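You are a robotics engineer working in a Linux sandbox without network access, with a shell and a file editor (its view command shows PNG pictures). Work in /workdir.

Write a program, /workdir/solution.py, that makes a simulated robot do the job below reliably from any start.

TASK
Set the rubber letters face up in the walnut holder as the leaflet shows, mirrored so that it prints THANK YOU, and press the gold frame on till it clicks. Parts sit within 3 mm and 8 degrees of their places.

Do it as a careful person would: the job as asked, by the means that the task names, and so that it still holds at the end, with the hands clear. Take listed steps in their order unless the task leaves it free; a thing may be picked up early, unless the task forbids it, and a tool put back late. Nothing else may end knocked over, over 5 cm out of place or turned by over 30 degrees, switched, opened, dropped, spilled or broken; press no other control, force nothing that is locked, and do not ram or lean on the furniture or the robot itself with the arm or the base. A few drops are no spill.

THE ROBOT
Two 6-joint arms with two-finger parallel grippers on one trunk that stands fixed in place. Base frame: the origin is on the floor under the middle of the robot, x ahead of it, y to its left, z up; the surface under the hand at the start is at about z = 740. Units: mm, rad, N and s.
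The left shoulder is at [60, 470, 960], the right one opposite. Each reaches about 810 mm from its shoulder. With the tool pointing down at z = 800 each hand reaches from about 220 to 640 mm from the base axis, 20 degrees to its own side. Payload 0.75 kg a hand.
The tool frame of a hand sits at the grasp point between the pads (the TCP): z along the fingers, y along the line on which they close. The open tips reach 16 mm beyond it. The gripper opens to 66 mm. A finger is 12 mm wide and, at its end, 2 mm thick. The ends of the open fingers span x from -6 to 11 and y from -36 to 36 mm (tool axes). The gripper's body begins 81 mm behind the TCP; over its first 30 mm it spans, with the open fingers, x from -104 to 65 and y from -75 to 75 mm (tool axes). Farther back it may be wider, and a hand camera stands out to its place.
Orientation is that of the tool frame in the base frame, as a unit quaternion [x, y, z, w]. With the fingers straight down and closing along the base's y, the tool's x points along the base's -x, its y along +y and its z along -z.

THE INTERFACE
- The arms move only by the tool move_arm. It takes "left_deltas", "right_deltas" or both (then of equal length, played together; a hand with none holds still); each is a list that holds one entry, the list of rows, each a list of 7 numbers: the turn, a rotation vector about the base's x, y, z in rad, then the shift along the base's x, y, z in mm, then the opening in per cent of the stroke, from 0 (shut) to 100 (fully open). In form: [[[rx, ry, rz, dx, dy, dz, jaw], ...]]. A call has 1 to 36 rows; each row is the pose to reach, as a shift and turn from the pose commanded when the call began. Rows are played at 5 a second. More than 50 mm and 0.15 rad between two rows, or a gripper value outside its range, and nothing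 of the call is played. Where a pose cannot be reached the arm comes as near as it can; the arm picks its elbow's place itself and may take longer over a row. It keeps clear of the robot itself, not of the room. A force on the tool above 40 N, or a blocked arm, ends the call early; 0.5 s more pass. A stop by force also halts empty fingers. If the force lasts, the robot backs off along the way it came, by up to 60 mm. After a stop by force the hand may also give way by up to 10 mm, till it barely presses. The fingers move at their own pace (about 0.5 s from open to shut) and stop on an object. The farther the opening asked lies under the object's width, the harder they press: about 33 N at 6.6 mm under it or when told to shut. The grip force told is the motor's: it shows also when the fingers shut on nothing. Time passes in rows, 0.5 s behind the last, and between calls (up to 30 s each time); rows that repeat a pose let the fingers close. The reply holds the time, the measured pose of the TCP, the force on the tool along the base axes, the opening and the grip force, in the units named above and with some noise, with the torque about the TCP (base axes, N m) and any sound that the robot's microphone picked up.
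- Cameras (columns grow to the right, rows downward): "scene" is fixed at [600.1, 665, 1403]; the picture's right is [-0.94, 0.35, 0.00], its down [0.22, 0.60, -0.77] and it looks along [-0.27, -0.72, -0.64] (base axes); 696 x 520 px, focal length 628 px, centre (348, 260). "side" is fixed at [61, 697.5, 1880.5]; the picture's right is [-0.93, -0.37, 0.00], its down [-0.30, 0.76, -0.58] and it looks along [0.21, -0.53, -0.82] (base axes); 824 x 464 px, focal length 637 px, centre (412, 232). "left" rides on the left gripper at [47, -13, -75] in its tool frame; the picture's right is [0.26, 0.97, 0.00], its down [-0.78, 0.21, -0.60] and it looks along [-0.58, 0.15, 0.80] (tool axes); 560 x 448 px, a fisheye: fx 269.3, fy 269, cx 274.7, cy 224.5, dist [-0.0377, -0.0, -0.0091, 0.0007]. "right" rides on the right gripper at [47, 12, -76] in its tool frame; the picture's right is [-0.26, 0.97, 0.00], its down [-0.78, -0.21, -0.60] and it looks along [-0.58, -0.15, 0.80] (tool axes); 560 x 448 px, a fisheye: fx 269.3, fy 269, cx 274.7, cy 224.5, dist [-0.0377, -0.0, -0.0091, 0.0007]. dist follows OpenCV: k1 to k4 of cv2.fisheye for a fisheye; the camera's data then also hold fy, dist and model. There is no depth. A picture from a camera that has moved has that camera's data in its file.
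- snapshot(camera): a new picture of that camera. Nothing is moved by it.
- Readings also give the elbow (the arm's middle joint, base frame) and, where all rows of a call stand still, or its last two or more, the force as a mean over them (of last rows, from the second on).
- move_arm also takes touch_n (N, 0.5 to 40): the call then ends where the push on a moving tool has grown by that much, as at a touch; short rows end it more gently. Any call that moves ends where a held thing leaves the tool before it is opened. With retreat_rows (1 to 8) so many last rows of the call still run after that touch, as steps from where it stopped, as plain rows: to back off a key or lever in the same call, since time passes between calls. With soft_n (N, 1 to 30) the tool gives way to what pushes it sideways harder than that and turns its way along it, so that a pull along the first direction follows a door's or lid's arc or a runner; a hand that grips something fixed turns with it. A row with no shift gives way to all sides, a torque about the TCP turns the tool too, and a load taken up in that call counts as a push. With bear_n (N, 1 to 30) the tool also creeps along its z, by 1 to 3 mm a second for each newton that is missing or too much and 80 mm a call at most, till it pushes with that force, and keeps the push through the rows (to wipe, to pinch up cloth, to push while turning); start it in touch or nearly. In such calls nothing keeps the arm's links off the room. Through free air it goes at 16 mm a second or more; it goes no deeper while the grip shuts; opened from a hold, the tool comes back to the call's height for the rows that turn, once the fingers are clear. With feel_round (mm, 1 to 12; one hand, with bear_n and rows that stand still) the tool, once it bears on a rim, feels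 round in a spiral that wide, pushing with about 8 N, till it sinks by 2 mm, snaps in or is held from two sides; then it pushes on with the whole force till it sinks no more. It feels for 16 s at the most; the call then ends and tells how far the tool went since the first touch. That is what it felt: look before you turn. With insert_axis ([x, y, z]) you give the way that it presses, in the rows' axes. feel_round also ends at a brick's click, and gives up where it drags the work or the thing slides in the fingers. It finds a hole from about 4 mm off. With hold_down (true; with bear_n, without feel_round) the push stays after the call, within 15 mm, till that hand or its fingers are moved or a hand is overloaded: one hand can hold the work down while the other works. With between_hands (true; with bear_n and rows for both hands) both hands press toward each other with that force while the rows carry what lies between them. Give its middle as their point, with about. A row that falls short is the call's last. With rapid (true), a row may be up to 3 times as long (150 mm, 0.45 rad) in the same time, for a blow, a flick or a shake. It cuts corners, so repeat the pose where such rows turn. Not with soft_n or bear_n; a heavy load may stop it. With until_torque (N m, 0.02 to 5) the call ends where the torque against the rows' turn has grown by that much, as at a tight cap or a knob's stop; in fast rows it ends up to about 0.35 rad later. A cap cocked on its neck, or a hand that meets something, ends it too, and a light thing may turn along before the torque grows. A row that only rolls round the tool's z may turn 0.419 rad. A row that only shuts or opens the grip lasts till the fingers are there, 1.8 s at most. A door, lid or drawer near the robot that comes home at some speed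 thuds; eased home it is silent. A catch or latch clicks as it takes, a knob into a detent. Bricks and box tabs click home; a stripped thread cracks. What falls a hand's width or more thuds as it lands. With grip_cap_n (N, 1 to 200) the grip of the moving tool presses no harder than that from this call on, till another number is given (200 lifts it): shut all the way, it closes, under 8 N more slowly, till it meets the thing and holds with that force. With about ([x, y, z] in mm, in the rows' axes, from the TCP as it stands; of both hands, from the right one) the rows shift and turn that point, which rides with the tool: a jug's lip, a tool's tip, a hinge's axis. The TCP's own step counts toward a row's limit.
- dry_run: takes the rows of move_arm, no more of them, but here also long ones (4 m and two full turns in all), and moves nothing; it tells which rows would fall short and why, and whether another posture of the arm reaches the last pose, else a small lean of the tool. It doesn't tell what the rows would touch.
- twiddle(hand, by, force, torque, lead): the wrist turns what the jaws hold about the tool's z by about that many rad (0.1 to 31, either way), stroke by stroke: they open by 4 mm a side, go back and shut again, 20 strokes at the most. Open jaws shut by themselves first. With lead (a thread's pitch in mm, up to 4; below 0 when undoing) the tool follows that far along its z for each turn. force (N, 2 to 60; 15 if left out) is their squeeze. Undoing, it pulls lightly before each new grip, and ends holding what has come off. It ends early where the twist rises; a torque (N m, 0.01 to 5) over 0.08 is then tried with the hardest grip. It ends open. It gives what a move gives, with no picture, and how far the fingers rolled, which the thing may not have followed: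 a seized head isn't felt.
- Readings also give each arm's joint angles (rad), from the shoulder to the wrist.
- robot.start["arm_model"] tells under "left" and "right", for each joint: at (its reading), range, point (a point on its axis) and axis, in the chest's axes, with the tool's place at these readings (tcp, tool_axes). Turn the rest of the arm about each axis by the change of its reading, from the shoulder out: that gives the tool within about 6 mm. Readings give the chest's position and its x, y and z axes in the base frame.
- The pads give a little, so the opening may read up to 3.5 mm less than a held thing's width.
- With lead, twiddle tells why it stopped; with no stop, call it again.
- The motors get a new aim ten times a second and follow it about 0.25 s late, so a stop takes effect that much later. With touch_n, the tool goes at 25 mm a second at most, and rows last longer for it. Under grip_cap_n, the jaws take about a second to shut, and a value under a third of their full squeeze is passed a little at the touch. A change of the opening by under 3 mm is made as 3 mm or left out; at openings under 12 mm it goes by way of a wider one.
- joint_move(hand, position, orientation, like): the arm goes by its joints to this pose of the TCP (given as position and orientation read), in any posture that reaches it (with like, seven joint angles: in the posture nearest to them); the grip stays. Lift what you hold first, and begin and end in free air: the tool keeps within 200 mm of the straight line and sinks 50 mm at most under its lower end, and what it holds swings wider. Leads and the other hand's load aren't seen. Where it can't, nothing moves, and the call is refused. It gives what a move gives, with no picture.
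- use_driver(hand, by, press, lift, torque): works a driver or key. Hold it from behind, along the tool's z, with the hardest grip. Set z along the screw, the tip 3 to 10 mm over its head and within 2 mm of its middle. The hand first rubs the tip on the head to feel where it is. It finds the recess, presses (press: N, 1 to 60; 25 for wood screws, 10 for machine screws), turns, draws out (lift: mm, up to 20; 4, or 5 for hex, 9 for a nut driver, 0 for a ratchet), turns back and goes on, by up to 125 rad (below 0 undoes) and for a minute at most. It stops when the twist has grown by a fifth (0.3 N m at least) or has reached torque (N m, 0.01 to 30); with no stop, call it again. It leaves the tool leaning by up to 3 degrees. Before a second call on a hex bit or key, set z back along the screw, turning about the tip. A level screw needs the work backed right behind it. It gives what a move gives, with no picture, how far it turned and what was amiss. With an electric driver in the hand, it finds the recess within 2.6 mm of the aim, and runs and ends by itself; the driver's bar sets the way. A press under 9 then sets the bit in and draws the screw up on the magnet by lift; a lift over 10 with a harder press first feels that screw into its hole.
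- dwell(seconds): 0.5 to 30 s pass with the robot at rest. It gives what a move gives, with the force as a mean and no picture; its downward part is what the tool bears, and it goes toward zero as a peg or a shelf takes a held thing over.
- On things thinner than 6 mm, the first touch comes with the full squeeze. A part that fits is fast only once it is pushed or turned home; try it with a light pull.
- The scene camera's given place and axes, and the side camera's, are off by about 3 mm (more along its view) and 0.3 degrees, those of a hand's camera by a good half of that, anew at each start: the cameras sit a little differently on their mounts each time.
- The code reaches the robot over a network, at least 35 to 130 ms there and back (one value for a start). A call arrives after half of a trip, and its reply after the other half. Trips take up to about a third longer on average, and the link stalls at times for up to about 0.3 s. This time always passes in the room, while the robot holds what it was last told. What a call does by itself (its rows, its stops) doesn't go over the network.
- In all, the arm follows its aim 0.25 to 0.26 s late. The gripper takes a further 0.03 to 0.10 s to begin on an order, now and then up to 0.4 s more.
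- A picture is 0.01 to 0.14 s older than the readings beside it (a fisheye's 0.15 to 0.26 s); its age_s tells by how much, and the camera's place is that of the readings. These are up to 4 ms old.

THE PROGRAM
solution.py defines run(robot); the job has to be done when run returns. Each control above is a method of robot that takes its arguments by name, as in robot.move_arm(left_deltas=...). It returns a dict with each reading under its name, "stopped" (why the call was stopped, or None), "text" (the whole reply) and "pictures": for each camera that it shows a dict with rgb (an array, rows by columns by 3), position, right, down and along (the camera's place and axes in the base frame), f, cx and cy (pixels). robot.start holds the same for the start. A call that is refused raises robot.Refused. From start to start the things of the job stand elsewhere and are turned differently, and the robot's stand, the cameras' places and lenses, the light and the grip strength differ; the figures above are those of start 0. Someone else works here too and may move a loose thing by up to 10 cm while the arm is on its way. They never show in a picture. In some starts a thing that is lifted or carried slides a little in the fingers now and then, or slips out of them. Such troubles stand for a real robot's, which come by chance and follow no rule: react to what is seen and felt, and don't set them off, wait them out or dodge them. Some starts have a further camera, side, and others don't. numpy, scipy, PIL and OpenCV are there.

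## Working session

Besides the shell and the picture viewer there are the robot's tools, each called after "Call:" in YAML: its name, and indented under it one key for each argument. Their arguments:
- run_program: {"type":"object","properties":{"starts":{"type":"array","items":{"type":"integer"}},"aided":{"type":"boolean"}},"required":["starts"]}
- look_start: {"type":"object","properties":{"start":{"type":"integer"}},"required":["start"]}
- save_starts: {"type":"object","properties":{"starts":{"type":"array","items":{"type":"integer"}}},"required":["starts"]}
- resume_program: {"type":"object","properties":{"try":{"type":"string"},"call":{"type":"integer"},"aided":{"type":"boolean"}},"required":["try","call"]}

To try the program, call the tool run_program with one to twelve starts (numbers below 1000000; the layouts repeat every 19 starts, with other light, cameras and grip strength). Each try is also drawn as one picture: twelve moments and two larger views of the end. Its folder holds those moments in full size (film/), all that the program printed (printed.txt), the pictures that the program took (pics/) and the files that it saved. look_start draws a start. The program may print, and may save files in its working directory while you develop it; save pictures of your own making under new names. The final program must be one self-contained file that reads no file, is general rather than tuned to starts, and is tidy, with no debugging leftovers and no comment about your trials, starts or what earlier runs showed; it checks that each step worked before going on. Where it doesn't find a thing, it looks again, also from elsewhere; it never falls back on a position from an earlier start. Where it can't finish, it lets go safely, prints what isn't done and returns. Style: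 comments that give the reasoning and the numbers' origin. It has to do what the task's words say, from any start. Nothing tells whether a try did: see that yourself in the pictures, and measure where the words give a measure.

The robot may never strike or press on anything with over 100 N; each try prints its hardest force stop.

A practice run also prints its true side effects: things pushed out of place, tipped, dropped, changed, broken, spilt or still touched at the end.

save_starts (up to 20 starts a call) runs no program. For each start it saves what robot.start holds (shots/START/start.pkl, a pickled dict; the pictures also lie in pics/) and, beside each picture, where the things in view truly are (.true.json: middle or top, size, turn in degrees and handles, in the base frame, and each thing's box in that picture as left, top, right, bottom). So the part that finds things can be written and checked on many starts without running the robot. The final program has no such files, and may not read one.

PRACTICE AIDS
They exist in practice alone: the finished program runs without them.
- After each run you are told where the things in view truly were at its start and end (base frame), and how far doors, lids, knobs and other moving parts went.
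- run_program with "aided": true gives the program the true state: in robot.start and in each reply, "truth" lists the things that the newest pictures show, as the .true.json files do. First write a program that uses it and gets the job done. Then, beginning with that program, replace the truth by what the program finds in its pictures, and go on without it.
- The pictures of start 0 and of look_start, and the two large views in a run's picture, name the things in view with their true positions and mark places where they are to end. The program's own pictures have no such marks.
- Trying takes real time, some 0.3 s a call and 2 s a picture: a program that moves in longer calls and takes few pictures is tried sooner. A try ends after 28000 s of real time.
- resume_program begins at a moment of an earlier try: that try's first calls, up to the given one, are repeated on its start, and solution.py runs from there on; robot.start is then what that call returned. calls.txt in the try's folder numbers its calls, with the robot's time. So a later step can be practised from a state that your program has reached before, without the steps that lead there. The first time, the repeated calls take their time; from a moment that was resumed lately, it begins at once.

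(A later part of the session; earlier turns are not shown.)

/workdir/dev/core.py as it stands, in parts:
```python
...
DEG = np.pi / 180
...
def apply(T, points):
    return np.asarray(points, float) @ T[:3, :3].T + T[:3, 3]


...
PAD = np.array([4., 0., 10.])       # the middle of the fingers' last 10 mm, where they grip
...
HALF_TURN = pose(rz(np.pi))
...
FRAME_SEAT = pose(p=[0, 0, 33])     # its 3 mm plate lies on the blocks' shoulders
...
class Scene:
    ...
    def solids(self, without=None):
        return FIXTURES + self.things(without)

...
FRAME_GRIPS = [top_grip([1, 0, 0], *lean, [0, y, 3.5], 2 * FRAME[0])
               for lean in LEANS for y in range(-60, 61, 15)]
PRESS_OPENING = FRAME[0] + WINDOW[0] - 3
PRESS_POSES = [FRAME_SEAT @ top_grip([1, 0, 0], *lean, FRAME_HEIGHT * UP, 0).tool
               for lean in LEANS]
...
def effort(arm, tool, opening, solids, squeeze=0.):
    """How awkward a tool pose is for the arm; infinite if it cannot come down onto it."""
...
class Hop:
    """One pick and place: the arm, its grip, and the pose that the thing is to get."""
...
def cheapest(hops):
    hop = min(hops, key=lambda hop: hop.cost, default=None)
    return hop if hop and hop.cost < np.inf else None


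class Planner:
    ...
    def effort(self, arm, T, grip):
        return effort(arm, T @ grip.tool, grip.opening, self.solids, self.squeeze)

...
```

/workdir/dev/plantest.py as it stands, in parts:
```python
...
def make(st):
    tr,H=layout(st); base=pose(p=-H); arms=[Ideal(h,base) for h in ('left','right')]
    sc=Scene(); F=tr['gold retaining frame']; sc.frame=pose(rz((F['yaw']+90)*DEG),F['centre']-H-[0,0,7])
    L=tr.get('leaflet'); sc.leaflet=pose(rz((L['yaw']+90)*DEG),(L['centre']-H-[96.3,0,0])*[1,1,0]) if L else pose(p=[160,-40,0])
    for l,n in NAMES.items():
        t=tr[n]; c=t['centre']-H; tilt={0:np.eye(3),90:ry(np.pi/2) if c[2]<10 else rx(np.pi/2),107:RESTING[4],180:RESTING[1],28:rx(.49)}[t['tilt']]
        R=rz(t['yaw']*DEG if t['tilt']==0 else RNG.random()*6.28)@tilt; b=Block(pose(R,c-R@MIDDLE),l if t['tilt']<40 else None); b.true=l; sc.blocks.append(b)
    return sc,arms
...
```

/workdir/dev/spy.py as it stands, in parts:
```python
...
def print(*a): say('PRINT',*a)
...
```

```bash
cd /workdir/dev; head -30 plantest.py | cut -c1-200
```

```text
# plans all hops of all layouts on ideal arms
from data import *
from lay import layout,NAMES
import time,sys
class Ideal(Arm):
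    def __init__(s,hand,base):
        s.hand,s.base=hand,base; s.errors=ERROR_MEAN.copy(); s.rest=np.eye(4)
        s.mount=pose(np.array([[.26*(1 if hand=='left' else -1),.97,0],[-.78,.21*(1 if hand=='left' else -1),-.6],[-.58,.15*(1 if hand=='left' else -1),.8]]).T,[47,-13 if hand=='left' else 12,-75])
def make(st):
    tr,H=layout(st); base=pose(p=-H); arms=[Ideal(h,base) for h in ('left','right')]
    sc=Scene(); F=tr['gold retaining frame']; sc.frame=pose(rz((F['yaw']+90)*DEG),F['centre']-H-[0,0,7])
    L=tr.get('leaflet'); sc.leaflet=pose(rz((L['yaw']+90)*DEG),(L['centre']-H-[96.3,0,0])*[1,1,0]) if L else pose(p=[160,-40,0])
    for l,n in NAMES.items():
        t=tr[n]; c=t['centre']-H; tilt={0:np.eye(3),90:ry(np.pi/2) if c[2]<10 else rx(np.pi/2),107:RESTING[4],180:RESTING[1],28:rx(.49)}[t['tilt']]
        R=rz(t['yaw']*DEG if t['tilt']==0 else RNG.random()*6.28)@tilt; b=Block(pose(R,c-R@MIDDLE),l if t['tilt']<40 else None); b.true=l; sc.blocks.append(b)
    return sc,arms
if __name__=='__main__':
  for st in map(int,sys.argv[1:]):
    sc,arms=make(st); s=''; t0=time.time()
    for slot,l in enumerate(LETTERS):
        b=[b for b in sc.blocks if b.true==l][0]; s+=f' {l}:'
        for k in range(5):
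            h=Planner(sc,arms,b).next_hop()
            if h is None: h=Planner(sc,arms,b,2.5).next_hop(); s+='SQ'
            if h is None: s+='FAIL'; break
            s+=h.arm.hand[0]+'%.0f/%.0f'%tuple(np.arccos(-(T@h.grip.tool)[2,2])/DEG for T in (b.T,h.target))+('' if h.final else '>')
            if h.final: break
            R=min((rz(y*DEG)@t for t in (*RESTING[:4],rx(-np.pi/2),ry(-np.pi/2)) for y in range(0,360,30)),key=lambda R:norm(rotvec(R.T@h.target[:3,:3])))
            b.T=pose(R,set_down(R,apply(h.target,MIDDLE)[None],[BOARD_BOX])[0]); b.letter=l if R[2,2]>.9 else None
        sc.blocks.remove(b); sc.seated.add(slot)
```

```bash
cd /workdir/dev; cat > t8.py <<'E'
from plantest import *
for st in range(19):
    sc,arms=make(st); sc.blocks=[]; sc.seated=set(range(9)); T=sc.frame; solids=sc.solids(without=T)
    target = FRAME_SEAT if T[0, 0] > 0 else FRAME_SEAT @ HALF_TURN
    hop = cheapest(Hop(sum(effort(arm, P @ grip.tool, grip.opening, solids) for P in (T, target)) + (apply(grip.tool, PAD)[1] / 45) ** 2, arm, grip, target, True) for arm in arms for grip in FRAME_GRIPS)
    c,a,t=min(((effort(arm, tool, PRESS_OPENING, solids),arm,tool) for arm in arms for tool in PRESS_POSES),key=lambda o:o[0])
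    print(st,-arms[0].base[:2,3],T[:2,3],'%.1f'%hop.cost,hop.arm.hand,round(hop.grip.tilt/DEG),apply(hop.grip.tool,PAD).round(),'press %.1f'%c,a.hand,round(np.arccos(-t[2,2])/DEG))
E
python3 t8.py
```

```text
0 [420.  35.] [85.  0.] 0.6 left 16 [ 0. 16. 10.] press 0.0 left 0
1 [420. -65.] [85.  0.] 0.4 right 8 [  0. -15.  10.] press 0.0 right 0
2 [ 420. -115.] [85.  0.] 0.2 right 0 [0. 0. 9.] press 0.0 right 0
3 [420.  35.] [85.  0.] 0.6 left 16 [ 0. 16. 10.] press 0.0 left 0
4 [420. -65.] [85.  0.] 0.4 right 8 [  0. -15.  10.] press 0.0 right 0
5 [ 420. -115.] [ 88. -34.] 0.2 right 0 [0. 0. 9.] press 0.0 right 0
6 [420.  35.] [85.  0.] 0.6 left 16 [ 0. 16. 10.] press 0.0 left 0
7 [370.  35.] [85.  0.] 0.2 left 8 [ 0.  0. 10.] press 0.0 left 0
8 [ 470. -115.] [85.  0.] 0.5 right 16 [  0. -16.  10.] press 0.0 right 0
9 [420. -65.] [85.  0.] 0.4 right 8 [  0. -15.  10.] press 0.0 right 0
10 [420. -15.] [85.  0.] 0.9 right 24 [  0. -16.  11.] press 0.0 right 8
11 [370.  35.] [85.  0.] 0.2 left 8 [ 0.  0. 10.] press 0.0 left 0
12 [420. -65.] [85.  0.] 0.4 right 8 [  0. -15.  10.] press 0.0 right 0
13 [420. -15.] [85.  0.] 0.9 right 24 [  0. -16.  11.] press 0.0 right 8
14 [420.  35.] [85.  0.] 0.6 left 16 [ 0. 16. 10.] press 0.0 left 0
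15 [420.  35.] [85.  0.] 0.6 left 16 [ 0. 16. 10.] press 0.0 left 0
16 [470. -15.] [90. 29.] 4.7 right 40 [ 0. 61. 12.] press 0.2 right 16
17 [470. -15.] [85.  0.] 3.1 right 32 [  0. -61.  11.] press 0.2 right 16
18 [ 470. -115.] [85.  0.] 0.5 right 16 [  0. -16.  10.] press 0.0 right 0
```

Call:
run_program:
  starts: [1,3,5,7,8,10,11,13,14,15,17,18]
  aided: true

```text
start 1: the program ran to its end; ended at 708 s after 357 calls; force stops 0; side effects: none; picture: runs/016_start1/film.png
truly, at the start (base frame, mm): letter t block middle [270.0, 161.0, 749.0], turned 48.0 degrees; letter h block middle [526.0, -220.0, 764.0], turned 146.0 degrees; letter a block middle [362.0, -334.0, 764.0], turned -99.0 degrees; letter n block middle [371.0, -76.0, 764.0], turned 154.0 degrees; letter k block middle [515.0, -321.0, 764.0], turned 84.0 degrees; maple leaf block middle [301.0, -19.0, 764.0], turned 56.0 degrees; letter y block middle [397.0, 100.0, 764.0], turned 75.0 degrees; letter o block middle [373.0, -232.0, 764.0], turned -117.0 degrees; letter u block middle [566.0, 162.0, 749.0], turned 63.0 degrees; gold retaining frame middle [505.0, -65.0, 757.0], turned -90.0 degrees; walnut stamp holder middle [420.0, -65.0, 765.0], turned -90.0 degrees; letter stamp board middle [420.0, -65.0, 749.0], turned -90.0 degrees; leaflet middle [688.0, -103.0, 873.0], turned -91.0 degrees; leaf-stamped t-shirt middle [448.0, -506.0, 770.0], its own corners (two of the hem, then the upper outer ends) [[467.0, -458.0, 742.0], [462.0, -523.0, 741.0], [465.0, -590.0, 741.0], [409.0, -444.0, 741.0]], the middle of its top edge [437.0, -559.0, 767.0], 21% lying open
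truly, at the end (base frame, mm): letter t block middle [419.0, -157.0, 782.0], turned -90.0 degrees; letter h block middle [419.0, -134.0, 782.0], turned -90.0 degrees; letter a block middle [419.0, -111.0, 782.0], turned -90.0 degrees; letter n block middle [419.0, -88.0, 782.0], turned -90.0 degrees; letter k block middle [419.0, -65.0, 782.0], turned -90.0 degrees; maple leaf block middle [419.0, -42.0, 782.0], turned -90.0 degrees; letter y block middle [419.0, -19.0, 782.0], turned -90.0 degrees; letter o block middle [419.0, 4.0, 782.0], turned 90.0 degrees; letter u block middle [419.0, 27.0, 782.0], turned -90.0 degrees; gold retaining frame middle [419.0, -65.0, 780.0], turned -90.0 degrees; leaf-stamped t-shirt middle [448.0, -506.0, 770.0], its own corners (two of the hem, then the upper outer ends) [[467.0, -458.0, 742.0], [462.0, -523.0, 741.0], [465.0, -590.0, 741.0], [409.0, -444.0, 741.0]], the middle of its top edge [437.0, -559.0, 767.0], 21% lying open; walnut stamp holder middle [419.0, -65.0, 765.0], turned -90.0 degrees; letter stamp board middle [420.0, -65.0, 749.0], turned -90.0 degrees
truly, parts that move: door lever turns from 0 (shut) to 40 (open) degrees: -0 at the start, -0 to -0 on the way, -0 at the end

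start 3: the program ran to its end; ended at 898 s after 439 calls; force stops 0; side effects: none; picture: runs/016_start3/film.png
truly, at the start (base frame, mm): letter t block middle [520.0, 286.0, 764.0], turned 140.0 degrees; letter h block middle [480.0, -273.0, 752.0], turned 166.0 degrees; letter a block middle [318.0, -119.0, 764.0], turned 55.0 degrees; letter n block middle [301.0, -1.0, 764.0], turned -123.0 degrees; letter k block middle [432.0, -145.0, 764.0], turned -9.0 degrees; maple leaf block middle [278.0, 238.0, 749.0], turned -30.0 degrees; letter y block middle [337.0, 158.0, 764.0], turned -94.0 degrees; letter o block middle [414.0, -214.0, 764.0], turned 136.0 degrees; letter u block middle [345.0, 230.0, 764.0], turned 122.0 degrees; gold retaining frame middle [505.0, 35.0, 757.0], turned -90.0 degrees; walnut stamp holder middle [420.0, 35.0, 765.0], turned -90.0 degrees; letter stamp board middle [420.0, 35.0, 749.0], turned -90.0 degrees; leaflet middle [684.0, -1.0, 873.0], turned -93.0 degrees; leaf-stamped t-shirt middle [448.0, -406.0, 770.0], its own corners (two of the hem, then the upper outer ends) [[467.0, -358.0, 742.0], [462.0, -423.0, 741.0], [465.0, -490.0, 741.0], [409.0, -344.0, 741.0]], the middle of its top edge [437.0, -459.0, 767.0], 21% lying open
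truly, at the end (base frame, mm): letter t block middle [420.0, -57.0, 782.0], turned -90.0 degrees; letter h block middle [420.0, -34.0, 782.0], turned -90.0 degrees; letter a block middle [420.0, -11.0, 782.0], turned -90.0 degrees; letter n block middle [420.0, 12.0, 782.0], turned -90.0 degrees; letter k block middle [420.0, 35.0, 782.0], turned -90.0 degrees; maple leaf block middle [420.0, 58.0, 782.0], turned -90.0 degrees; letter y block middle [420.0, 81.0, 782.0], turned -90.0 degrees; letter o block middle [419.0, 104.0, 782.0], turned -90.0 degrees; letter u block middle [420.0, 127.0, 782.0], turned -90.0 degrees; gold retaining frame middle [420.0, 35.0, 780.0], turned -90.0 degrees; leaf-stamped t-shirt middle [448.0, -406.0, 770.0], its own corners (two of the hem, then the upper outer ends) [[467.0, -358.0, 742.0], [462.0, -423.0, 741.0], [465.0, -490.0, 741.0], [409.0, -344.0, 741.0]], the middle of its top edge [437.0, -459.0, 767.0], 21% lying open; folded yellow t-shirt middle [410.0, -711.0, 750.0], turned -91.0 degrees; walnut stamp holder middle [420.0, 35.0, 765.0], turned -90.0 degrees; letter stamp board middle [420.0, 35.0, 749.0], turned -90.0 degrees

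start 5: the program ran to its end; ended at 647 s after 335 calls; force stops 0; side effects: none; picture: runs/016_start5/film.png
truly, at the start (base frame, mm): letter t block middle [536.0, 131.0, 764.0], turned 33.0 degrees; letter h block middle [413.0, -329.0, 764.0], turned -169.0 degrees; letter a block middle [358.0, -370.0, 764.0], turned -43.0 degrees; letter n block middle [479.0, 9.0, 764.0], turned 139.0 degrees; letter k block middle [472.0, -380.0, 764.0], turned 82.0 degrees; maple leaf block middle [440.0, 79.0, 764.0], turned 52.0 degrees; letter y block middle [430.0, 34.0, 764.0], turned -88.0 degrees; letter o block middle [303.0, -253.0, 764.0], turned -17.0 degrees; letter u block middle [261.0, 153.0, 752.0], turned -65.0 degrees; gold retaining frame middle [508.0, -149.0, 757.0], turned 96.0 degrees; walnut stamp holder middle [420.0, -115.0, 765.0], turned -90.0 degrees; letter stamp board middle [420.0, -115.0, 749.0], turned -90.0 degrees; leaflet middle [684.0, -124.0, 873.0], turned -87.0 degrees; leaf-stamped t-shirt middle [448.0, -556.0, 770.0], its own corners (two of the hem, then the upper outer ends) [[467.0, -508.0, 742.0], [462.0, -573.0, 741.0], [465.0, -640.0, 741.0], [409.0, -494.0, 741.0]], the middle of its top edge [437.0, -609.0, 767.0], 21% lying open
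truly, at the end (base frame, mm): letter t block middle [420.0, -207.0, 782.0], turned -90.0 degrees; letter h block middle [420.0, -184.0, 782.0], turned -90.0 degrees; letter a block middle [420.0, -161.0, 782.0], turned -89.0 degrees; letter n block middle [420.0, -138.0, 782.0], turned -90.0 degrees; letter k block middle [420.0, -115.0, 782.0], turned -90.0 degrees; maple leaf block middle [420.0, -92.0, 782.0], turned -89.0 degrees; letter y block middle [420.0, -69.0, 782.0], turned -89.0 degrees; letter o block middle [420.0, -46.0, 782.0], turned 90.0 degrees; letter u block middle [420.0, -23.0, 782.0], turned -90.0 degrees; gold retaining frame middle [420.0, -115.0, 780.0], turned 90.0 degrees; leaf-stamped t-shirt middle [448.0, -556.0, 770.0], its own corners (two of the hem, then the upper outer ends) [[467.0, -508.0, 742.0], [462.0, -573.0, 741.0], [465.0, -640.0, 741.0], [409.0, -494.0, 741.0]], the middle of its top edge [437.0, -609.0, 767.0], 21% lying open; walnut stamp holder middle [420.0, -115.0, 765.0], turned -90.0 degrees; letter stamp board middle [420.0, -115.0, 749.0], turned -90.0 degrees

start 7: the program ran to its end; ended at 623 s after 322 calls; force stops 0; side effects: none; picture: runs/016_start7/film.png
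truly, at the start (base frame, mm): letter t block middle [486.0, 266.0, 764.0], turned 25.0 degrees; letter h block middle [470.0, -142.0, 764.0], turned -21.0 degrees; letter a block middle [449.0, -271.0, 749.0], turned -149.0 degrees; letter n block middle [332.0, 287.0, 764.0], turned 103.0 degrees; letter k block middle [287.0, -221.0, 764.0], turned 132.0 degrees; maple leaf block middle [269.0, 302.0, 764.0], turned -54.0 degrees; letter y block middle [291.0, 149.0, 764.0], turned -179.0 degrees; letter o block middle [348.0, -170.0, 764.0], turned -154.0 degrees; letter u block middle [407.0, 257.0, 764.0], turned 144.0 degrees; gold retaining frame middle [455.0, 35.0, 757.0], turned -90.0 degrees; walnut stamp holder middle [370.0, 35.0, 765.0], turned -90.0 degrees; leaflet middle [623.0, -37.0, 873.0], turned -84.0 degrees; letter stamp board middle [370.0, 35.0, 749.0], turned -90.0 degrees; leaf-stamped t-shirt middle [398.0, -406.0, 770.0], its own corners (two of the hem, then the upper outer ends) [[417.0, -358.0, 742.0], [412.0, -423.0, 741.0], [415.0, -490.0, 741.0], [359.0, -344.0, 741.0]], the middle of its top edge [387.0, -459.0, 767.0], 21% lying open
truly, at the end (base frame, mm): letter t block middle [369.0, -56.0, 782.0], turned -90.0 degrees; letter h block middle [370.0, -33.0, 782.0], turned -90.0 degrees; letter a block middle [369.0, -11.0, 782.0], turned -90.0 degrees; letter n block middle [369.0, 12.0, 782.0], turned -90.0 degrees; letter k block middle [369.0, 36.0, 782.0], turned -90.0 degrees; maple leaf block middle [369.0, 59.0, 782.0], turned -90.0 degrees; letter y block middle [369.0, 81.0, 782.0], turned -90.0 degrees; letter o block middle [369.0, 104.0, 782.0], turned 91.0 degrees; letter u block middle [370.0, 127.0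, 782.0], turned -90.0 degrees; gold retaining frame middle [369.0, 36.0, 780.0], turned -90.0 degrees; leaf-stamped t-shirt middle [398.0, -406.0, 770.0], its own corners (two of the hem, then the upper outer ends) [[417.0, -358.0, 742.0], [412.0, -423.0, 741.0], [415.0, -490.0, 741.0], [359.0, -344.0, 741.0]], the middle of its top edge [387.0, -459.0, 767.0], 21% lying open; folded yellow t-shirt middle [360.0, -711.0, 750.0], turned -91.0 degrees; walnut stamp holder middle [369.0, 36.0, 765.0], turned -90.0 degrees; letter stamp board middle [370.0, 35.0, 749.0], turned -90.0 degrees
truly, parts that move: door lever turns from 0 (shut) to 40 (open) degrees: -0 at the start, -0 to -0 on the way, -0 at the end

start 8: the program ran to its end; ended at 704 s after 360 calls; force stops 0; side effects: none; picture: runs/016_start8/film.png
truly, at the start (base frame, mm): letter t block middle [365.0, -94.0, 764.0], turned -171.0 degrees; letter h block middle [581.0, -267.0, 764.0], turned -24.0 degrees; letter a block middle [411.0, -232.0, 764.0], turned 92.0 degrees; letter n block middle [364.0, -162.0, 764.0], turned -148.0 degrees; letter k block middle [410.0, -414.0, 749.0], turned 27.0 degrees; maple leaf block middle [472.0, 192.0, 752.0], turned -153.0 degrees; letter y block middle [438.0, 74.0, 764.0], turned 116.0 degrees; letter o block middle [472.0, -342.0, 764.0], turned 156.0 degrees; letter u block middle [420.0, 127.0, 764.0], turned 27.0 degrees; gold retaining frame middle [555.0, -115.0, 757.0], turned -90.0 degrees; walnut stamp holder middle [470.0, -115.0, 765.0], turned -90.0 degrees; letter stamp board middle [470.0, -115.0, 749.0], turned -90.0 degrees; leaf-stamped t-shirt middle [498.0, -556.0, 770.0], its own corners (two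 of the hem, then the upper outer ends) [[517.0, -508.0, 742.0], [512.0, -573.0, 741.0], [515.0, -640.0, 741.0], [459.0, -494.0, 741.0]], the middle of its top edge [487.0, -609.0, 767.0], 21% lying open; leaflet middle [719.0, -218.0, 873.0], turned -90.0 degrees
truly, at the end (base frame, mm): letter t block middle [470.0, -206.0, 782.0], turned -90.0 degrees; letter h block middle [470.0, -184.0, 782.0], turned -90.0 degrees; letter a block middle [470.0, -160.0, 782.0], turned -90.0 degrees; letter n block middle [470.0, -138.0, 782.0], turned -90.0 degrees; letter k block middle [470.0, -115.0, 782.0], turned -90.0 degrees; maple leaf block middle [470.0, -92.0, 782.0], turned -90.0 degrees; letter y block middle [470.0, -69.0, 782.0], turned -90.0 degrees; letter o block middle [470.0, -45.0, 782.0], turned 90.0 degrees; letter u block middle [470.0, -23.0, 782.0], turned -90.0 degrees; gold retaining frame middle [470.0, -114.0, 780.0], turned -90.0 degrees; leaf-stamped t-shirt middle [498.0, -556.0, 770.0], its own corners (two of the hem, then the upper outer ends) [[517.0, -508.0, 742.0], [512.0, -573.0, 741.0], [515.0, -640.0, 741.0], [459.0, -494.0, 741.0]], the middle of its top edge [487.0, -609.0, 767.0], 21% lying open; walnut stamp holder middle [470.0, -114.0, 765.0], turned -90.0 degrees; letter stamp board middle [470.0, -115.0, 749.0], turned -90.0 degrees

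start 10: the program ran to its end; ended at 1568 s after 645 calls; force stops 0; side effects: none; picture: runs/016_start10/film.png
truly, at the start (base frame, mm): letter t block middle [318.0, 209.0, 764.0], turned -78.0 degrees; letter h block middle [493.0, -303.0, 749.0], turned -125.0 degrees; letter a block middle [405.0, -190.0, 764.0], turned -75.0 degrees; letter n block middle [371.0, 182.0, 764.0], turned -131.0 degrees; letter k block middle [348.0, -143.0, 764.0], turned 15.0 degrees; maple leaf block middle [435.0, 176.0, 764.0], turned 102.0 degrees; letter y block middle [373.0, 130.0, 764.0], turned 33.0 degrees; letter o block middle [303.0, -267.0, 764.0], turned 31.0 degrees; letter u block middle [277.0, 176.0, 749.0], turned -6.0 degrees; gold retaining frame middle [505.0, -15.0, 757.0], turned -90.0 degrees; walnut stamp holder middle [420.0, -15.0, 765.0], turned -90.0 degrees; letter stamp board middle [420.0, -15.0, 749.0], turned -90.0 degrees; leaflet middle [690.0, 0.0, 873.0], turned -87.0 degrees; leaf-stamped t-shirt middle [448.0, -456.0, 770.0], its own corners (two of the hem, then the upper outer ends) [[467.0, -408.0, 742.0], [462.0, -473.0, 741.0], [465.0, -540.0, 741.0], [409.0, -394.0, 741.0]], the middle of its top edge [437.0, -509.0, 767.0], 21% lying open
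truly, at the end (base frame, mm): letter t block middle [419.0, -107.0, 782.0], turned -90.0 degrees; letter h block middle [493.0, -303.0, 749.0], turned -125.0 degrees; letter a block middle [406.0, -190.0, 764.0], turned -75.0 degrees; letter n block middle [371.0, 182.0, 764.0], turned -131.0 degrees; letter k block middle [348.0, -143.0, 764.0], turned 15.0 degrees; maple leaf block middle [435.0, 176.0, 764.0], turned 102.0 degrees; letter y block middle [373.0, 130.0, 764.0], turned 33.0 degrees; letter o block middle [304.0, -267.0, 764.0], turned 31.0 degrees; letter u block middle [332.0, 4.0, 764.0], turned -30.0 degrees; gold retaining frame middle [505.0, -15.0, 757.0], turned -90.0 degrees; leaf-stamped t-shirt middle [448.0, -456.0, 770.0], its own corners (two of the hem, then the upper outer ends) [[467.0, -408.0, 742.0], [462.0, -473.0, 741.0], [465.0, -540.0, 741.0], [409.0, -394.0, 741.0]], the middle of its top edge [437.0, -509.0, 767.0], 21% lying open; walnut stamp holder middle [420.0, -15.0, 765.0], turned -90.0 degrees

start 11: the program ran to its end; ended at 621 s after 318 calls; force stops 0; side effects: none; picture: runs/016_start11/film.png
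truly, at the start (base frame, mm): letter t block middle [279.0, 173.0, 764.0], turned 30.0 degrees; letter h block middle [471.0, -272.0, 749.0], turned 26.0 degrees; letter a block middle [459.0, -121.0, 764.0], turned 34.0 degrees; letter n block middle [276.0, 277.0, 764.0], turned 138.0 degrees; letter k block middle [278.0, -162.0, 764.0], turned 56.0 degrees; maple leaf block middle [292.0, 15.0, 764.0], turned 153.0 degrees; letter y block middle [363.0, 205.0, 764.0], turned -175.0 degrees; letter o block middle [309.0, -89.0, 764.0], turned 1.0 degrees; letter u block middle [506.0, 292.0, 754.0], turned -58.0 degrees; gold retaining frame middle [455.0, 35.0, 757.0], turned -90.0 degrees; walnut stamp holder middle [370.0, 35.0, 765.0], turned -90.0 degrees; letter stamp board middle [370.0, 35.0, 749.0], turned -90.0 degrees; leaflet middle [644.0, -51.0, 873.0], turned -93.0 degrees; leaf-stamped t-shirt middle [398.0, -406.0, 770.0], its own corners (two of the hem, then the upper outer ends) [[417.0, -358.0, 742.0], [412.0, -423.0, 741.0], [415.0, -490.0, 741.0], [359.0, -344.0, 741.0]], the middle of its top edge [387.0, -459.0, 767.0], 21% lying open
truly, at the end (base frame, mm): letter t block middle [368.0, -59.0, 782.0], turned -90.0 degrees; letter h block middle [368.0, -36.0, 782.0], turned -90.0 degrees; letter a block middle [368.0, -13.0, 782.0], turned -90.0 degrees; letter n block middle [368.0, 10.0, 782.0], turned -90.0 degrees; letter k block middle [368.0, 33.0, 782.0], turned -90.0 degrees; maple leaf block middle [368.0, 55.0, 782.0], turned -90.0 degrees; letter y block middle [368.0, 78.0, 782.0], turned -90.0 degrees; letter o block middle [368.0, 101.0, 782.0], turned -90.0 degrees; letter u block middle [368.0, 124.0, 782.0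], turned -90.0 degrees; gold retaining frame middle [368.0, 32.0, 780.0], turned -90.0 degrees; leaf-stamped t-shirt middle [398.0, -406.0, 770.0], its own corners (two of the hem, then the upper outer ends) [[417.0, -358.0, 742.0], [412.0, -423.0, 741.0], [415.0, -490.0, 741.0], [359.0, -344.0, 741.0]], the middle of its top edge [387.0, -459.0, 767.0], 21% lying open; folded yellow t-shirt middle [360.0, -711.0, 750.0], turned -91.0 degrees; walnut stamp holder middle [368.0, 32.0, 765.0], turned -90.0 degrees; letter stamp board middle [368.0, 33.0, 749.0], turned -90.0 degrees
truly, parts that move: door lever turns from 0 (shut) to 40 (open) degrees: -0 at the start, -0 to -0 on the way, -0 at the end

start 13: the program ran to its end; ended at 1458 s after 638 calls; force stops 0; side effects: none; picture: runs/016_start13/film.png
truly, at the start (base frame, mm): letter t block middle [267.0, 127.0, 752.0], turned -93.0 degrees; letter h block middle [351.0, -144.0, 764.0], turned -54.0 degrees; letter a block middle [533.0, -234.0, 764.0], turned -153.0 degrees; letter n block middle [512.0, 173.0, 764.0], turned -52.0 degrees; letter k block middle [445.0, -248.0, 764.0], turned -3.0 degrees; maple leaf block middle [441.0, 186.0, 764.0], turned 122.0 degrees; letter y block middle [338.0, 68.0, 764.0], turned -155.0 degrees; letter o block middle [422.0, -159.0, 764.0], turned 45.0 degrees; letter u block middle [439.0, 249.0, 764.0], turned 116.0 degrees; gold retaining frame middle [505.0, -15.0, 757.0], turned -90.0 degrees; walnut stamp holder middle [420.0, -15.0, 765.0], turned -90.0 degrees; letter stamp board middle [420.0, -15.0, 749.0], turned -90.0 degrees; leaflet middle [671.0, 26.0, 873.0], turned -93.0 degrees; leaf-stamped t-shirt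 middle [448.0, -456.0, 770.0], its own corners (two of the hem, then the upper outer ends) [[467.0, -408.0, 742.0], [462.0, -473.0, 741.0], [465.0, -540.0, 741.0], [409.0, -394.0, 741.0]], the middle of its top edge [437.0, -509.0, 767.0], 21% lying open
truly, at the end (base frame, mm): letter t block middle [420.0, -108.0, 782.0], turned -90.0 degrees; letter h block middle [420.0, -84.0, 782.0], turned -90.0 degrees; letter a block middle [420.0, -62.0, 782.0], turned -90.0 degrees; letter n block middle [419.0, -39.0, 782.0], turned -90.0 degrees; letter k block middle [420.0, -16.0, 782.0], turned -90.0 degrees; maple leaf block middle [420.0, 7.0, 782.0], turned -90.0 degrees; letter y block middle [419.0, 30.0, 782.0], turned -90.0 degrees; letter o block middle [420.0, 54.0, 782.0], turned -90.0 degrees; letter u block middle [419.0, 77.0, 782.0], turned -90.0 degrees; gold retaining frame middle [475.0, -71.0, 757.0], turned -91.0 degrees; leaf-stamped t-shirt middle [448.0, -456.0, 770.0], its own corners (two of the hem, then the upper outer ends) [[467.0, -408.0, 742.0], [462.0, -473.0, 741.0], [465.0, -540.0, 741.0], [409.0, -394.0, 741.0]], the middle of its top edge [437.0, -509.0, 767.0], 21% lying open

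start 14: the program ran to its end; ended at 956 s after 446 calls; force stops 0; side effects: none; picture: runs/016_start14/film.png
truly, at the start (base frame, mm): letter t block middle [556.0, 263.0, 749.0], turned 27.0 degrees; letter h block middle [368.0, -203.0, 764.0], turned 88.0 degrees; letter a block middle [515.0, -179.0, 764.0], turned 70.0 degrees; letter n block middle [552.0, 308.0, 754.0], turned -156.0 degrees; letter k block middle [302.0, -259.0, 749.0], turned -125.0 degrees; maple leaf block middle [316.0, 301.0, 764.0], turned -141.0 degrees; letter y block middle [357.0, 157.0, 764.0], turned 10.0 degrees; letter o block middle [413.0, -202.0, 764.0], turned 66.0 degrees; letter u block middle [304.0, 157.0, 764.0], turned 7.0 degrees; gold retaining frame middle [505.0, 35.0, 757.0], turned -90.0 degrees; walnut stamp holder middle [420.0, 35.0, 765.0], turned -90.0 degrees; letter stamp board middle [420.0, 35.0, 749.0], turned -90.0 degrees; leaf-stamped t-shirt middle [448.0, -406.0, 770.0], its own corners (two of the hem, then the upper outer ends) [[467.0, -358.0, 742.0], [462.0, -423.0, 741.0], [465.0, -490.0, 741.0], [409.0, -344.0, 741.0]], the middle of its top edge [437.0, -459.0, 767.0], 21% lying open; leaflet middle [697.0, 34.0, 873.0], turned -89.0 degrees
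truly, at the end (base frame, mm): letter t block middle [419.0, -58.0, 782.0], turned -90.0 degrees; letter h block middle [418.0, -35.0, 782.0], turned -90.0 degrees; letter a block middle [418.0, -12.0, 782.0], turned -90.0 degrees; letter n block middle [418.0, 10.0, 782.0], turned -90.0 degrees; letter k block middle [418.0, 34.0, 782.0], turned -90.0 degrees; maple leaf block middle [418.0, 56.0, 782.0], turned -90.0 degrees; letter y block middle [418.0, 80.0, 782.0], turned -90.0 degrees; letter o block middle [418.0, 102.0, 782.0], turned -90.0 degrees; letter u block middle [419.0, 125.0, 782.0], turned -90.0 degrees; gold retaining frame middle [419.0, 34.0, 780.0], turned -90.0 degrees; leaf-stamped t-shirt middle [448.0, -406.0, 770.0], its own corners (two of the hem, then the upper outer ends) [[467.0, -358.0, 742.0], [462.0, -423.0, 741.0], [465.0, -490.0, 741.0], [409.0, -344.0, 741.0]], the middle of its top edge [437.0, -459.0, 767.0], 21% lying open; folded yellow t-shirt middle [410.0, -711.0, 750.0], turned -91.0 degrees; walnut stamp holder middle [419.0, 34.0, 765.0], turned -90.0 degrees; letter stamp board middle [418.0, 34.0, 749.0], turned -90.0 degrees
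truly, parts that move: door lever turns from 0 (shut) to 40 (open) degrees: -0 at the start, -0 to -0 on the way, -0 at the end

start 15: the program ran to its end; ended at 617 s after 322 calls; force stops 0; side effects: none; picture: runs/016_start15/film.png
truly, at the start (base frame, mm): letter t block middle [392.0, 234.0, 764.0], turned 169.0 degrees; letter h block middle [360.0, -94.0, 764.0], turned -74.0 degrees; letter a block middle [509.0, -228.0, 764.0], turned 96.0 degrees; letter n block middle [312.0, 132.0, 764.0], turned -161.0 degrees; letter k block middle [518.0, -110.0, 764.0], turned 82.0 degrees; maple leaf block middle [316.0, -34.0, 764.0], turned -164.0 degrees; letter y block middle [363.0, 182.0, 764.0], turned -44.0 degrees; letter o block middle [401.0, -133.0, 764.0], turned -128.0 degrees; letter u block middle [313.0, 172.0, 764.0], turned -76.0 degrees; gold retaining frame middle [505.0, 35.0, 757.0], turned -90.0 degrees; walnut stamp holder middle [420.0, 35.0, 765.0], turned -90.0 degrees; letter stamp board middle [420.0, 35.0, 749.0], turned -90.0 degrees; leaflet middle [701.0, -49.0, 873.0], turned -93.0 degrees; leaf-stamped t-shirt middle [448.0, -406.0, 770.0], its own corners (two of the hem, then the upper outer ends) [[467.0, -358.0, 742.0], [462.0, -423.0, 741.0], [465.0, -490.0, 741.0], [409.0, -344.0, 741.0]], the middle of its top edge [437.0, -459.0, 767.0], 21% lying open
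truly, at the end (base frame, mm): letter t block middle [418.0, -57.0, 782.0], turned -90.0 degrees; letter h block middle [418.0, -35.0, 782.0], turned -90.0 degrees; letter a block middle [418.0, -12.0, 782.0], turned -90.0 degrees; letter n block middle [418.0, 11.0, 782.0], turned -91.0 degrees; letter k block middle [418.0, 35.0, 782.0], turned -91.0 degrees; maple leaf block middle [419.0, 57.0, 782.0], turned -91.0 degrees; letter y block middle [419.0, 81.0, 782.0], turned -90.0 degrees; letter o block middle [419.0, 104.0, 782.0], turned 90.0 degrees; letter u block middle [419.0, 127.0, 782.0], turned -91.0 degrees; gold retaining frame middle [419.0, 34.0, 780.0], turned -90.0 degrees; leaf-stamped t-shirt middle [448.0, -406.0, 770.0], its own corners (two of the hem, then the upper outer ends) [[467.0, -358.0, 742.0], [462.0, -423.0, 741.0], [465.0, -490.0, 741.0], [409.0, -344.0, 741.0]], the middle of its top edge [437.0, -459.0, 767.0], 21% lying open; folded yellow t-shirt middle [410.0, -711.0, 750.0], turned -91.0 degrees; walnut stamp holder middle [419.0, 34.0, 765.0], turned -90.0 degrees

start 17: the program ran to its end; ended at 675 s after 327 calls; force stops 0; side effects: none; picture: runs/016_start17/film.png
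truly, at the start (base frame, mm): letter t block middle [352.0, 248.0, 764.0], turned 31.0 degrees; letter h block middle [517.0, -158.0, 764.0], turned -105.0 degrees; letter a block middle [553.0, -298.0, 759.0], turned 32.0 degrees; letter n block middle [326.0, 82.0, 749.0], turned -174.0 degrees; letter k block middle [579.0, -250.0, 764.0], turned -99.0 degrees; maple leaf block middle [588.0, 222.0, 764.0], turned 141.0 degrees; letter y block middle [387.0, 170.0, 764.0], turned 110.0 degrees; letter o block middle [371.0, -151.0, 764.0], turned -39.0 degrees; letter u block middle [539.0, 193.0, 764.0], turned 85.0 degrees; gold retaining frame middle [555.0, -15.0, 757.0], turned -90.0 degrees; walnut stamp holder middle [470.0, -15.0, 765.0], turned -90.0 degrees; letter stamp board middle [470.0, -15.0, 749.0], turned -90.0 degrees; leaf-stamped t-shirt middle [498.0, -456.0, 770.0], its own corners (two of the hem, then the upper outer ends) [[517.0, -408.0, 742.0], [512.0, -473.0, 741.0], [515.0, -540.0, 741.0], [459.0, -394.0, 741.0]], the middle of its top edge [487.0, -509.0, 767.0], 21% lying open
truly, at the end (base frame, mm): letter t block middle [469.0, -107.0, 782.0], turned -90.0 degrees; letter h block middle [469.0, -84.0, 782.0], turned -89.0 degrees; letter a block middle [470.0, -60.0, 782.0], turned -90.0 degrees; letter n block middle [469.0, -38.0, 782.0], turned 90.0 degrees; letter k block middle [469.0, -15.0, 782.0], turned -90.0 degrees; maple leaf block middle [469.0, 8.0, 782.0], turned -90.0 degrees; letter y block middle [469.0, 31.0, 782.0], turned -91.0 degrees; letter o block middle [469.0, 55.0, 782.0], turned -90.0 degrees; letter u block middle [469.0, 77.0, 782.0], turned -90.0 degrees; gold retaining frame middle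 [469.0, -15.0, 780.0], turned -90.0 degrees; leaf-stamped t-shirt middle [498.0, -456.0, 770.0], its own corners (two of the hem, then the upper outer ends) [[517.0, -408.0, 742.0], [512.0, -473.0, 741.0], [515.0, -540.0, 741.0], [459.0, -394.0, 741.0]], the middle of its top edge [487.0, -509.0, 767.0], 21% lying open

start 18: the program ran to its end; ended at 671 s after 361 calls; force stops 0; side effects: none; picture: runs/016_start18/film.png
truly, at the start (base frame, mm): letter t block middle [372.0, 80.0, 764.0], turned 81.0 degrees; letter h block middle [356.0, -233.0, 764.0], turned 155.0 degrees; letter a block middle [316.0, -316.0, 749.0], turned 146.0 degrees; letter n block middle [469.0, 90.0, 764.0], turned -174.0 degrees; letter k block middle [575.0, -339.0, 764.0], turned 42.0 degrees; maple leaf block middle [581.0, 106.0, 764.0], turned 3.0 degrees; letter y block middle [448.0, 38.0, 764.0], turned 85.0 degrees; letter o block middle [454.0, -317.0, 764.0], turned 146.0 degrees; letter u block middle [384.0, 132.0, 764.0], turned -141.0 degrees; gold retaining frame middle [555.0, -115.0, 757.0], turned -90.0 degrees; walnut stamp holder middle [470.0, -115.0, 765.0], turned -90.0 degrees; letter stamp board middle [470.0, -115.0, 749.0], turned -90.0 degrees; leaf-stamped t-shirt middle [498.0, -556.0, 770.0], its own corners (two of the hem, then the upper outer ends) [[517.0, -508.0, 742.0], [512.0, -573.0, 741.0], [515.0, -640.0, 741.0], [459.0, -494.0, 741.0]], the middle of its top edge [487.0, -609.0, 767.0], 21% lying open; leaflet middle [735.0, -171.0, 873.0], turned -82.0 degrees
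truly, at the end (base frame, mm): letter t block middle [470.0, -207.0, 782.0], turned -90.0 degrees; letter h block middle [469.0, -183.0, 782.0], turned -90.0 degrees; letter a block middle [469.0, -161.0, 782.0], turned -90.0 degrees; letter n block middle [470.0, -138.0, 782.0], turned -90.0 degrees; letter k block middle [469.0, -114.0, 782.0], turned -90.0 degrees; maple leaf block middle [469.0, -91.0, 782.0], turned -90.0 degrees; letter y block middle [469.0, -68.0, 782.0], turned -90.0 degrees; letter o block middle [469.0, -45.0, 782.0], turned 90.0 degrees; letter u block middle [469.0, -23.0, 782.0], turned -90.0 degrees; gold retaining frame middle [470.0, -114.0, 780.0], turned -90.0 degrees; leaf-stamped t-shirt middle [498.0, -556.0, 770.0], its own corners (two of the hem, then the upper outer ends) [[517.0, -508.0, 742.0], [512.0, -573.0, 741.0], [515.0, -640.0, 741.0], [459.0, -494.0, 741.0]], the middle of its top edge [487.0, -609.0, 767.0], 21% lying open; walnut stamp holder middle [470.0, -114.0, 765.0], turned -90.0 degrees; letter stamp board middle [470.0, -115.0, 749.0], turned -90.0 degrees
```

```bash
cd /workdir/dev; for s in 1 3 5 7 8 11 14 15 17 18; do echo "== $s"; grep -E "PRINT|SOUND|STOPPED|feed False|Traceback|Error|NOT PLACED|frame h|push" ../runs/016_start$s/out.txt | grep -v "stamp is set" | cut -c1-130| head -24; done
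```

```text
== 1
295 PRINT Looking again: N is nowhere to be seen.
301      look right NOT PLACED 0.0
303      look right NOT PLACED 0.0
314      look left NOT PLACED 0.0
329   frame h 19.9 [-0.1 -1.6 59.5] [ 0.1  0.3 -0.1] true [-1. -2. 60.] 0 [793.0, 808.0]
337   frame h 1.7 [ 0.2  0.1 41.1] [ 0.3  0.1 -0.2] true [ 0.  0. 42.] 0 [774.0, 789.0]
348    SOUND heard: snap
348   push 18 [ 0.1 -0.4 54.9] [-1.9, -0.5, 13.8]
== 3
110    SOUND right hand out of reach, approached as far as the arm can: row 6 (row 6: the arm would meet the robot's body; short b
110 PRINT Looking again: the right arm was stopped (a row fell short).
378   frame h 19.4 [-0.8 -1.1 59.3] [-0.1 -0.1  0.3] true [-1. -1. 61.] 1 [794.0, 809.0]
386   frame h 11.8 [ 0.4 -0.1 46.1] [-2.8 -0.1  0.1] true [ 1.  2. 45.] 3 [772.0, 799.0]
389   frame h 18.2 [-0.8  0.8 57.6] [ 0.3  0.  -0.1] true [ 0.  3. 59.] 1 [791.0, 807.0]
397   frame h 10.3 [ 0.2 -3.  44.3] [ 2.8 -0.9 -0.2] true [ 1. -2. 45.] 3 [772.0, 799.0]
400   frame h 22.6 [-0.1  0.5 62. ] [ 0.3 -0.   0.1] true [ 0.  2. 63.] 0 [796.0, 811.0]
408   frame h 12.1 [ 0.3 -0.5 45.7] [-3.  -0.7 -0.2] true [ 0.  0. 45.] 3 [772.0, 799.0]
411   frame h 17.7 [-0.9  0.2 57.1] [ 0.3  0.1 -0.1] true [-2.  2. 58.] 1 [790.0, 806.0]
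419   frame h 2.9 [ 0.5 -1.8 41.5] [ 0.4 -1.2  0.2] true [ 0. -1. 42.] 1 [774.0, 791.0]
429   push 18 [ 0.6 -0.9 56.5] [-11.1, 13.4, 8.9]
430    SOUND heard: snap
430   push 25 [ 0.5 -0.7 55.6] [-11.1, 11.4, 7.7]
== 5
80 PRINT Looking again: a block is not where it was.
236      look left NOT PLACED 0.0
241      look left NOT PLACED 0.0
245      look left NOT PLACED 0.0
296      look left NOT PLACED 0.0
306   frame h 22.0 [ 1.  -0.7 61.6] [-0.2  0.1  0.4] true [ 1. -2. 62.] 0 [795.0, 810.0]
314   frame h 0.4 [ 0.6  1.6 40.3] [0.  0.2 0.2] true [ 0.  1. 42.] 0 [774.0, 789.0]
325   push 18 [ 0.4 -0.3 56.2] [-1.8, -3.3, 13.1]
326    SOUND heard: snap
326   push 25 [ 0.1 -0.6 55.1] [-2.2, -4.2, 11.1]
== 7
53 PRINT Looking again: a block is not where it was.
294   frame h 21.8 [ 0.1 -0.2 61.4] [-0.2 -0.2  0.1] true [ 0. -1. 62.] 1 [794.0, 810.0]
302   frame h 1.1 [ 0.   0.6 40.6] [-0.2  0.2  0.1] true [ 0.  0. 41.] 1 [774.0, 789.0]
312    SOUND heard: snap
312   push 18 [ 0.4 -0.  54.9] [0.8, -2.6, 12.0]
== 8
123      look left NOT PLACED 0.0
309   frame h 20.4 [-0.2  0.2 60.3] [0.  0.  0.2] true [ 0.  1. 61.] 0 [794.0, 809.0]
317   frame h 4.4 [ 0.3 -0.1 43.9] [ 0.2 -0.5 -0.1] true [ 0.  0. 45.] 1 [777.0, 793.0]
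320   frame h 20.6 [ 0.2 -0.3 60.4] [-0.1  0.2 -0.2] true [ 0.  0. 61.] 0 [794.0, 809.0]
328   frame h 10.2 [ 0.6 -0.6 44.3] [ 2.8 -0.6 -0. ] true [ 0.  0. 45.] 3 [772.0, 799.0]
331   frame h 18.6 [-1.2 -1.7 58.6] [-0.  -0.1  0. ] true [-2.  0. 60.] 1 [792.0, 807.0]
339   frame h 2.6 [ 0.8 -0.1 41.1] [-0.6 -0.7 -0.1] true [ 0.  0. 42.] 1 [774.0, 791.0]
350   push 18 [-0.4 -0.4 55.5] [-9.3, -8.3, 9.0]
351    SOUND heard: snap
351   push 25 [-0.7 -0.7 54.5] [-5.6, -5.8, 9.0]
== 11
245      look right NOT PLACED 0.0
245 PRINT Looking again: the frame is nowhere to be seen.
253      look right NOT PLACED 0.0
277   frame h 19.6 [-0.8  1.1 59.3] [-0.1 -0.  -0.1] true [-1.  3. 60.] 0 [792.0, 808.0]
285   frame h 10.2 [ 0.4 -1.2 44.5] [-2.7 -0.4  0. ] true [ 0.  0. 45.] 3 [772.0, 798.0]
288   frame h 21.3 [ 0.9 -0.4 61.2] [-0.  -0.1  0. ] true [ 0.  2. 62.] 0 [795.0, 810.0]
296   frame h 1.9 [ 0.3 -1.7 41.4] [ 0.3  0.  -0.1] true [ 0.  0. 42.] 0 [774.0, 790.0]
305   push 18 [ 0.3 -0.2 56.1] [-4.2, 7.6, 12.1]
306    SOUND heard: snap
306   push 25 [-0.1 -0.  55.3] [-7.6, 11.7, 6.2]
== 14
47      look right NOT PLACED 0.0
109 PRINT Looking again: T is nowhere to be seen.
356      look right NOT PLACED 0.0
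359      look right NOT PLACED 0.0
359 PRINT Looking again: T is nowhere to be seen.
363      look right NOT PLACED 0.0
365      look right NOT PLACED 0.0
367      look right NOT PLACED 0.0
377      look left NOT PLACED 0.0
379      look left NOT PLACED 0.0
393   frame h 21.8 [ 0.   0.  61.1] [-0.4  0.1  0.1] true [ 0. -1. 62.] 0 [794.0, 809.0]
401   frame h 11.1 [ 0.6  1.  44.6] [-3.2  0.3  0. ] true [ 1.  0. 45.] 3 [772.0, 798.0]
404   frame h 19.1 [-1.7  0.1 58.9] [ 0.   0.3 -0.2] true [-2. -1. 59.] 0 [791.0, 807.0]
412   frame h 4.9 [ 0.6  0.3 43.2] [0.8 0.1 0. ] true [ 1. -1. 43.] 1 [774.0, 793.0]
415   frame h 22.9 [ 0.7 -1.  62.7] [0.1 0.1 0.1] true [ 0. -2. 63.] 1 [795.0, 811.0]
423   frame h 2.0 [ 0.7  0.9 40.9] [-0.5  0.3 -0. ] true [ 1. -1. 41.] 0 [774.0, 789.0]
434   push 18 [ 1.  -0.2 56. ] [2.4, -2.9, 12.8]
435    SOUND heard: snap
435   push 25 [ 1.1  0.5 55.2] [5.1, -6.9, 13.6]
446 PRINT Not done: put the frame on.
== 15
141      look left NOT PLACED 0.0
229 PRINT Looking again: K is nowhere to be seen.
259    STOPPED stopped in row 6 (left hand): the held thing left the tool; the commanded pose is now the measured one
259 PRINT Looking again: the left arm was stopped (stopped in row 6 (left hand): the held thing left the tool; the commanded pose 
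295   frame h 20.5 [-0.7 -0.5 60. ] [-0.2  0.3 -0.1] true [-1. -1. 61.] 0 [793.0, 808.0]
300   frame h 1.0 [ 0.7  0.3 40.5] [-0.2 -0.1  0. ] true [ 0.  0. 41.] 0 [774.0, 789.0]
310    SOUND heard: snap
310   push 18 [-0.6  0.1 54.4] [-2.9, 4.7, 9.1]
== 17
121      look left NOT PLACED 0.0
137 PRINT Looking again: a block that was set down does not show.
299   frame h 19.4 [-0.8  1.  59.1] [-0.1  0.3 -0. ] true [-1.  1. 59.] 1 [790.0, 807.0]
307   frame h 3.5 [ 0.4  0.4 41.5] [ 0.8 -0.6 -0. ] true [ 1.  0. 42.] 1 [773.0, 791.0]
317   push 18 [ 1.4  0.6 57.2] [-0.4, -1.6, 10.2]
318    SOUND heard: snap
318   push 25 [ 1.1  0.3 55.9] [-1.3, -3.2, 10.8]
== 18
81      look right NOT PLACED 0.0
85      look right NOT PLACED 0.0
289 PRINT Looking again: U does not seem to sit right.
322   frame h 21.4 [ 0.9 -0.7 61.2] [ 0.1 -0.2  0.1] true [ 1.  2. 63.] 1 [795.0, 811.0]
330   frame h 9.4 [ 0.6  1.1 43.9] [-2.7 -0.3 -0.1] true [ 0.  2. 45.] 3 [772.0, 799.0]
333   frame h 22.4 [ 1.1  0.5 62.3] [ 0.  -0.2  0.2] true [ 1.  2. 64.] 1 [796.0, 812.0]
341   frame h 1.2 [ 0.5 -1.3 40.2] [ 0.4  0.3 -0.1] true [ 0.  0. 41.] 0 [774.0, 789.0]
351    SOUND heard: snap
351   push 18 [-0.7 -0.4 54.6] [-7.4, -6.6, 8.9]
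```

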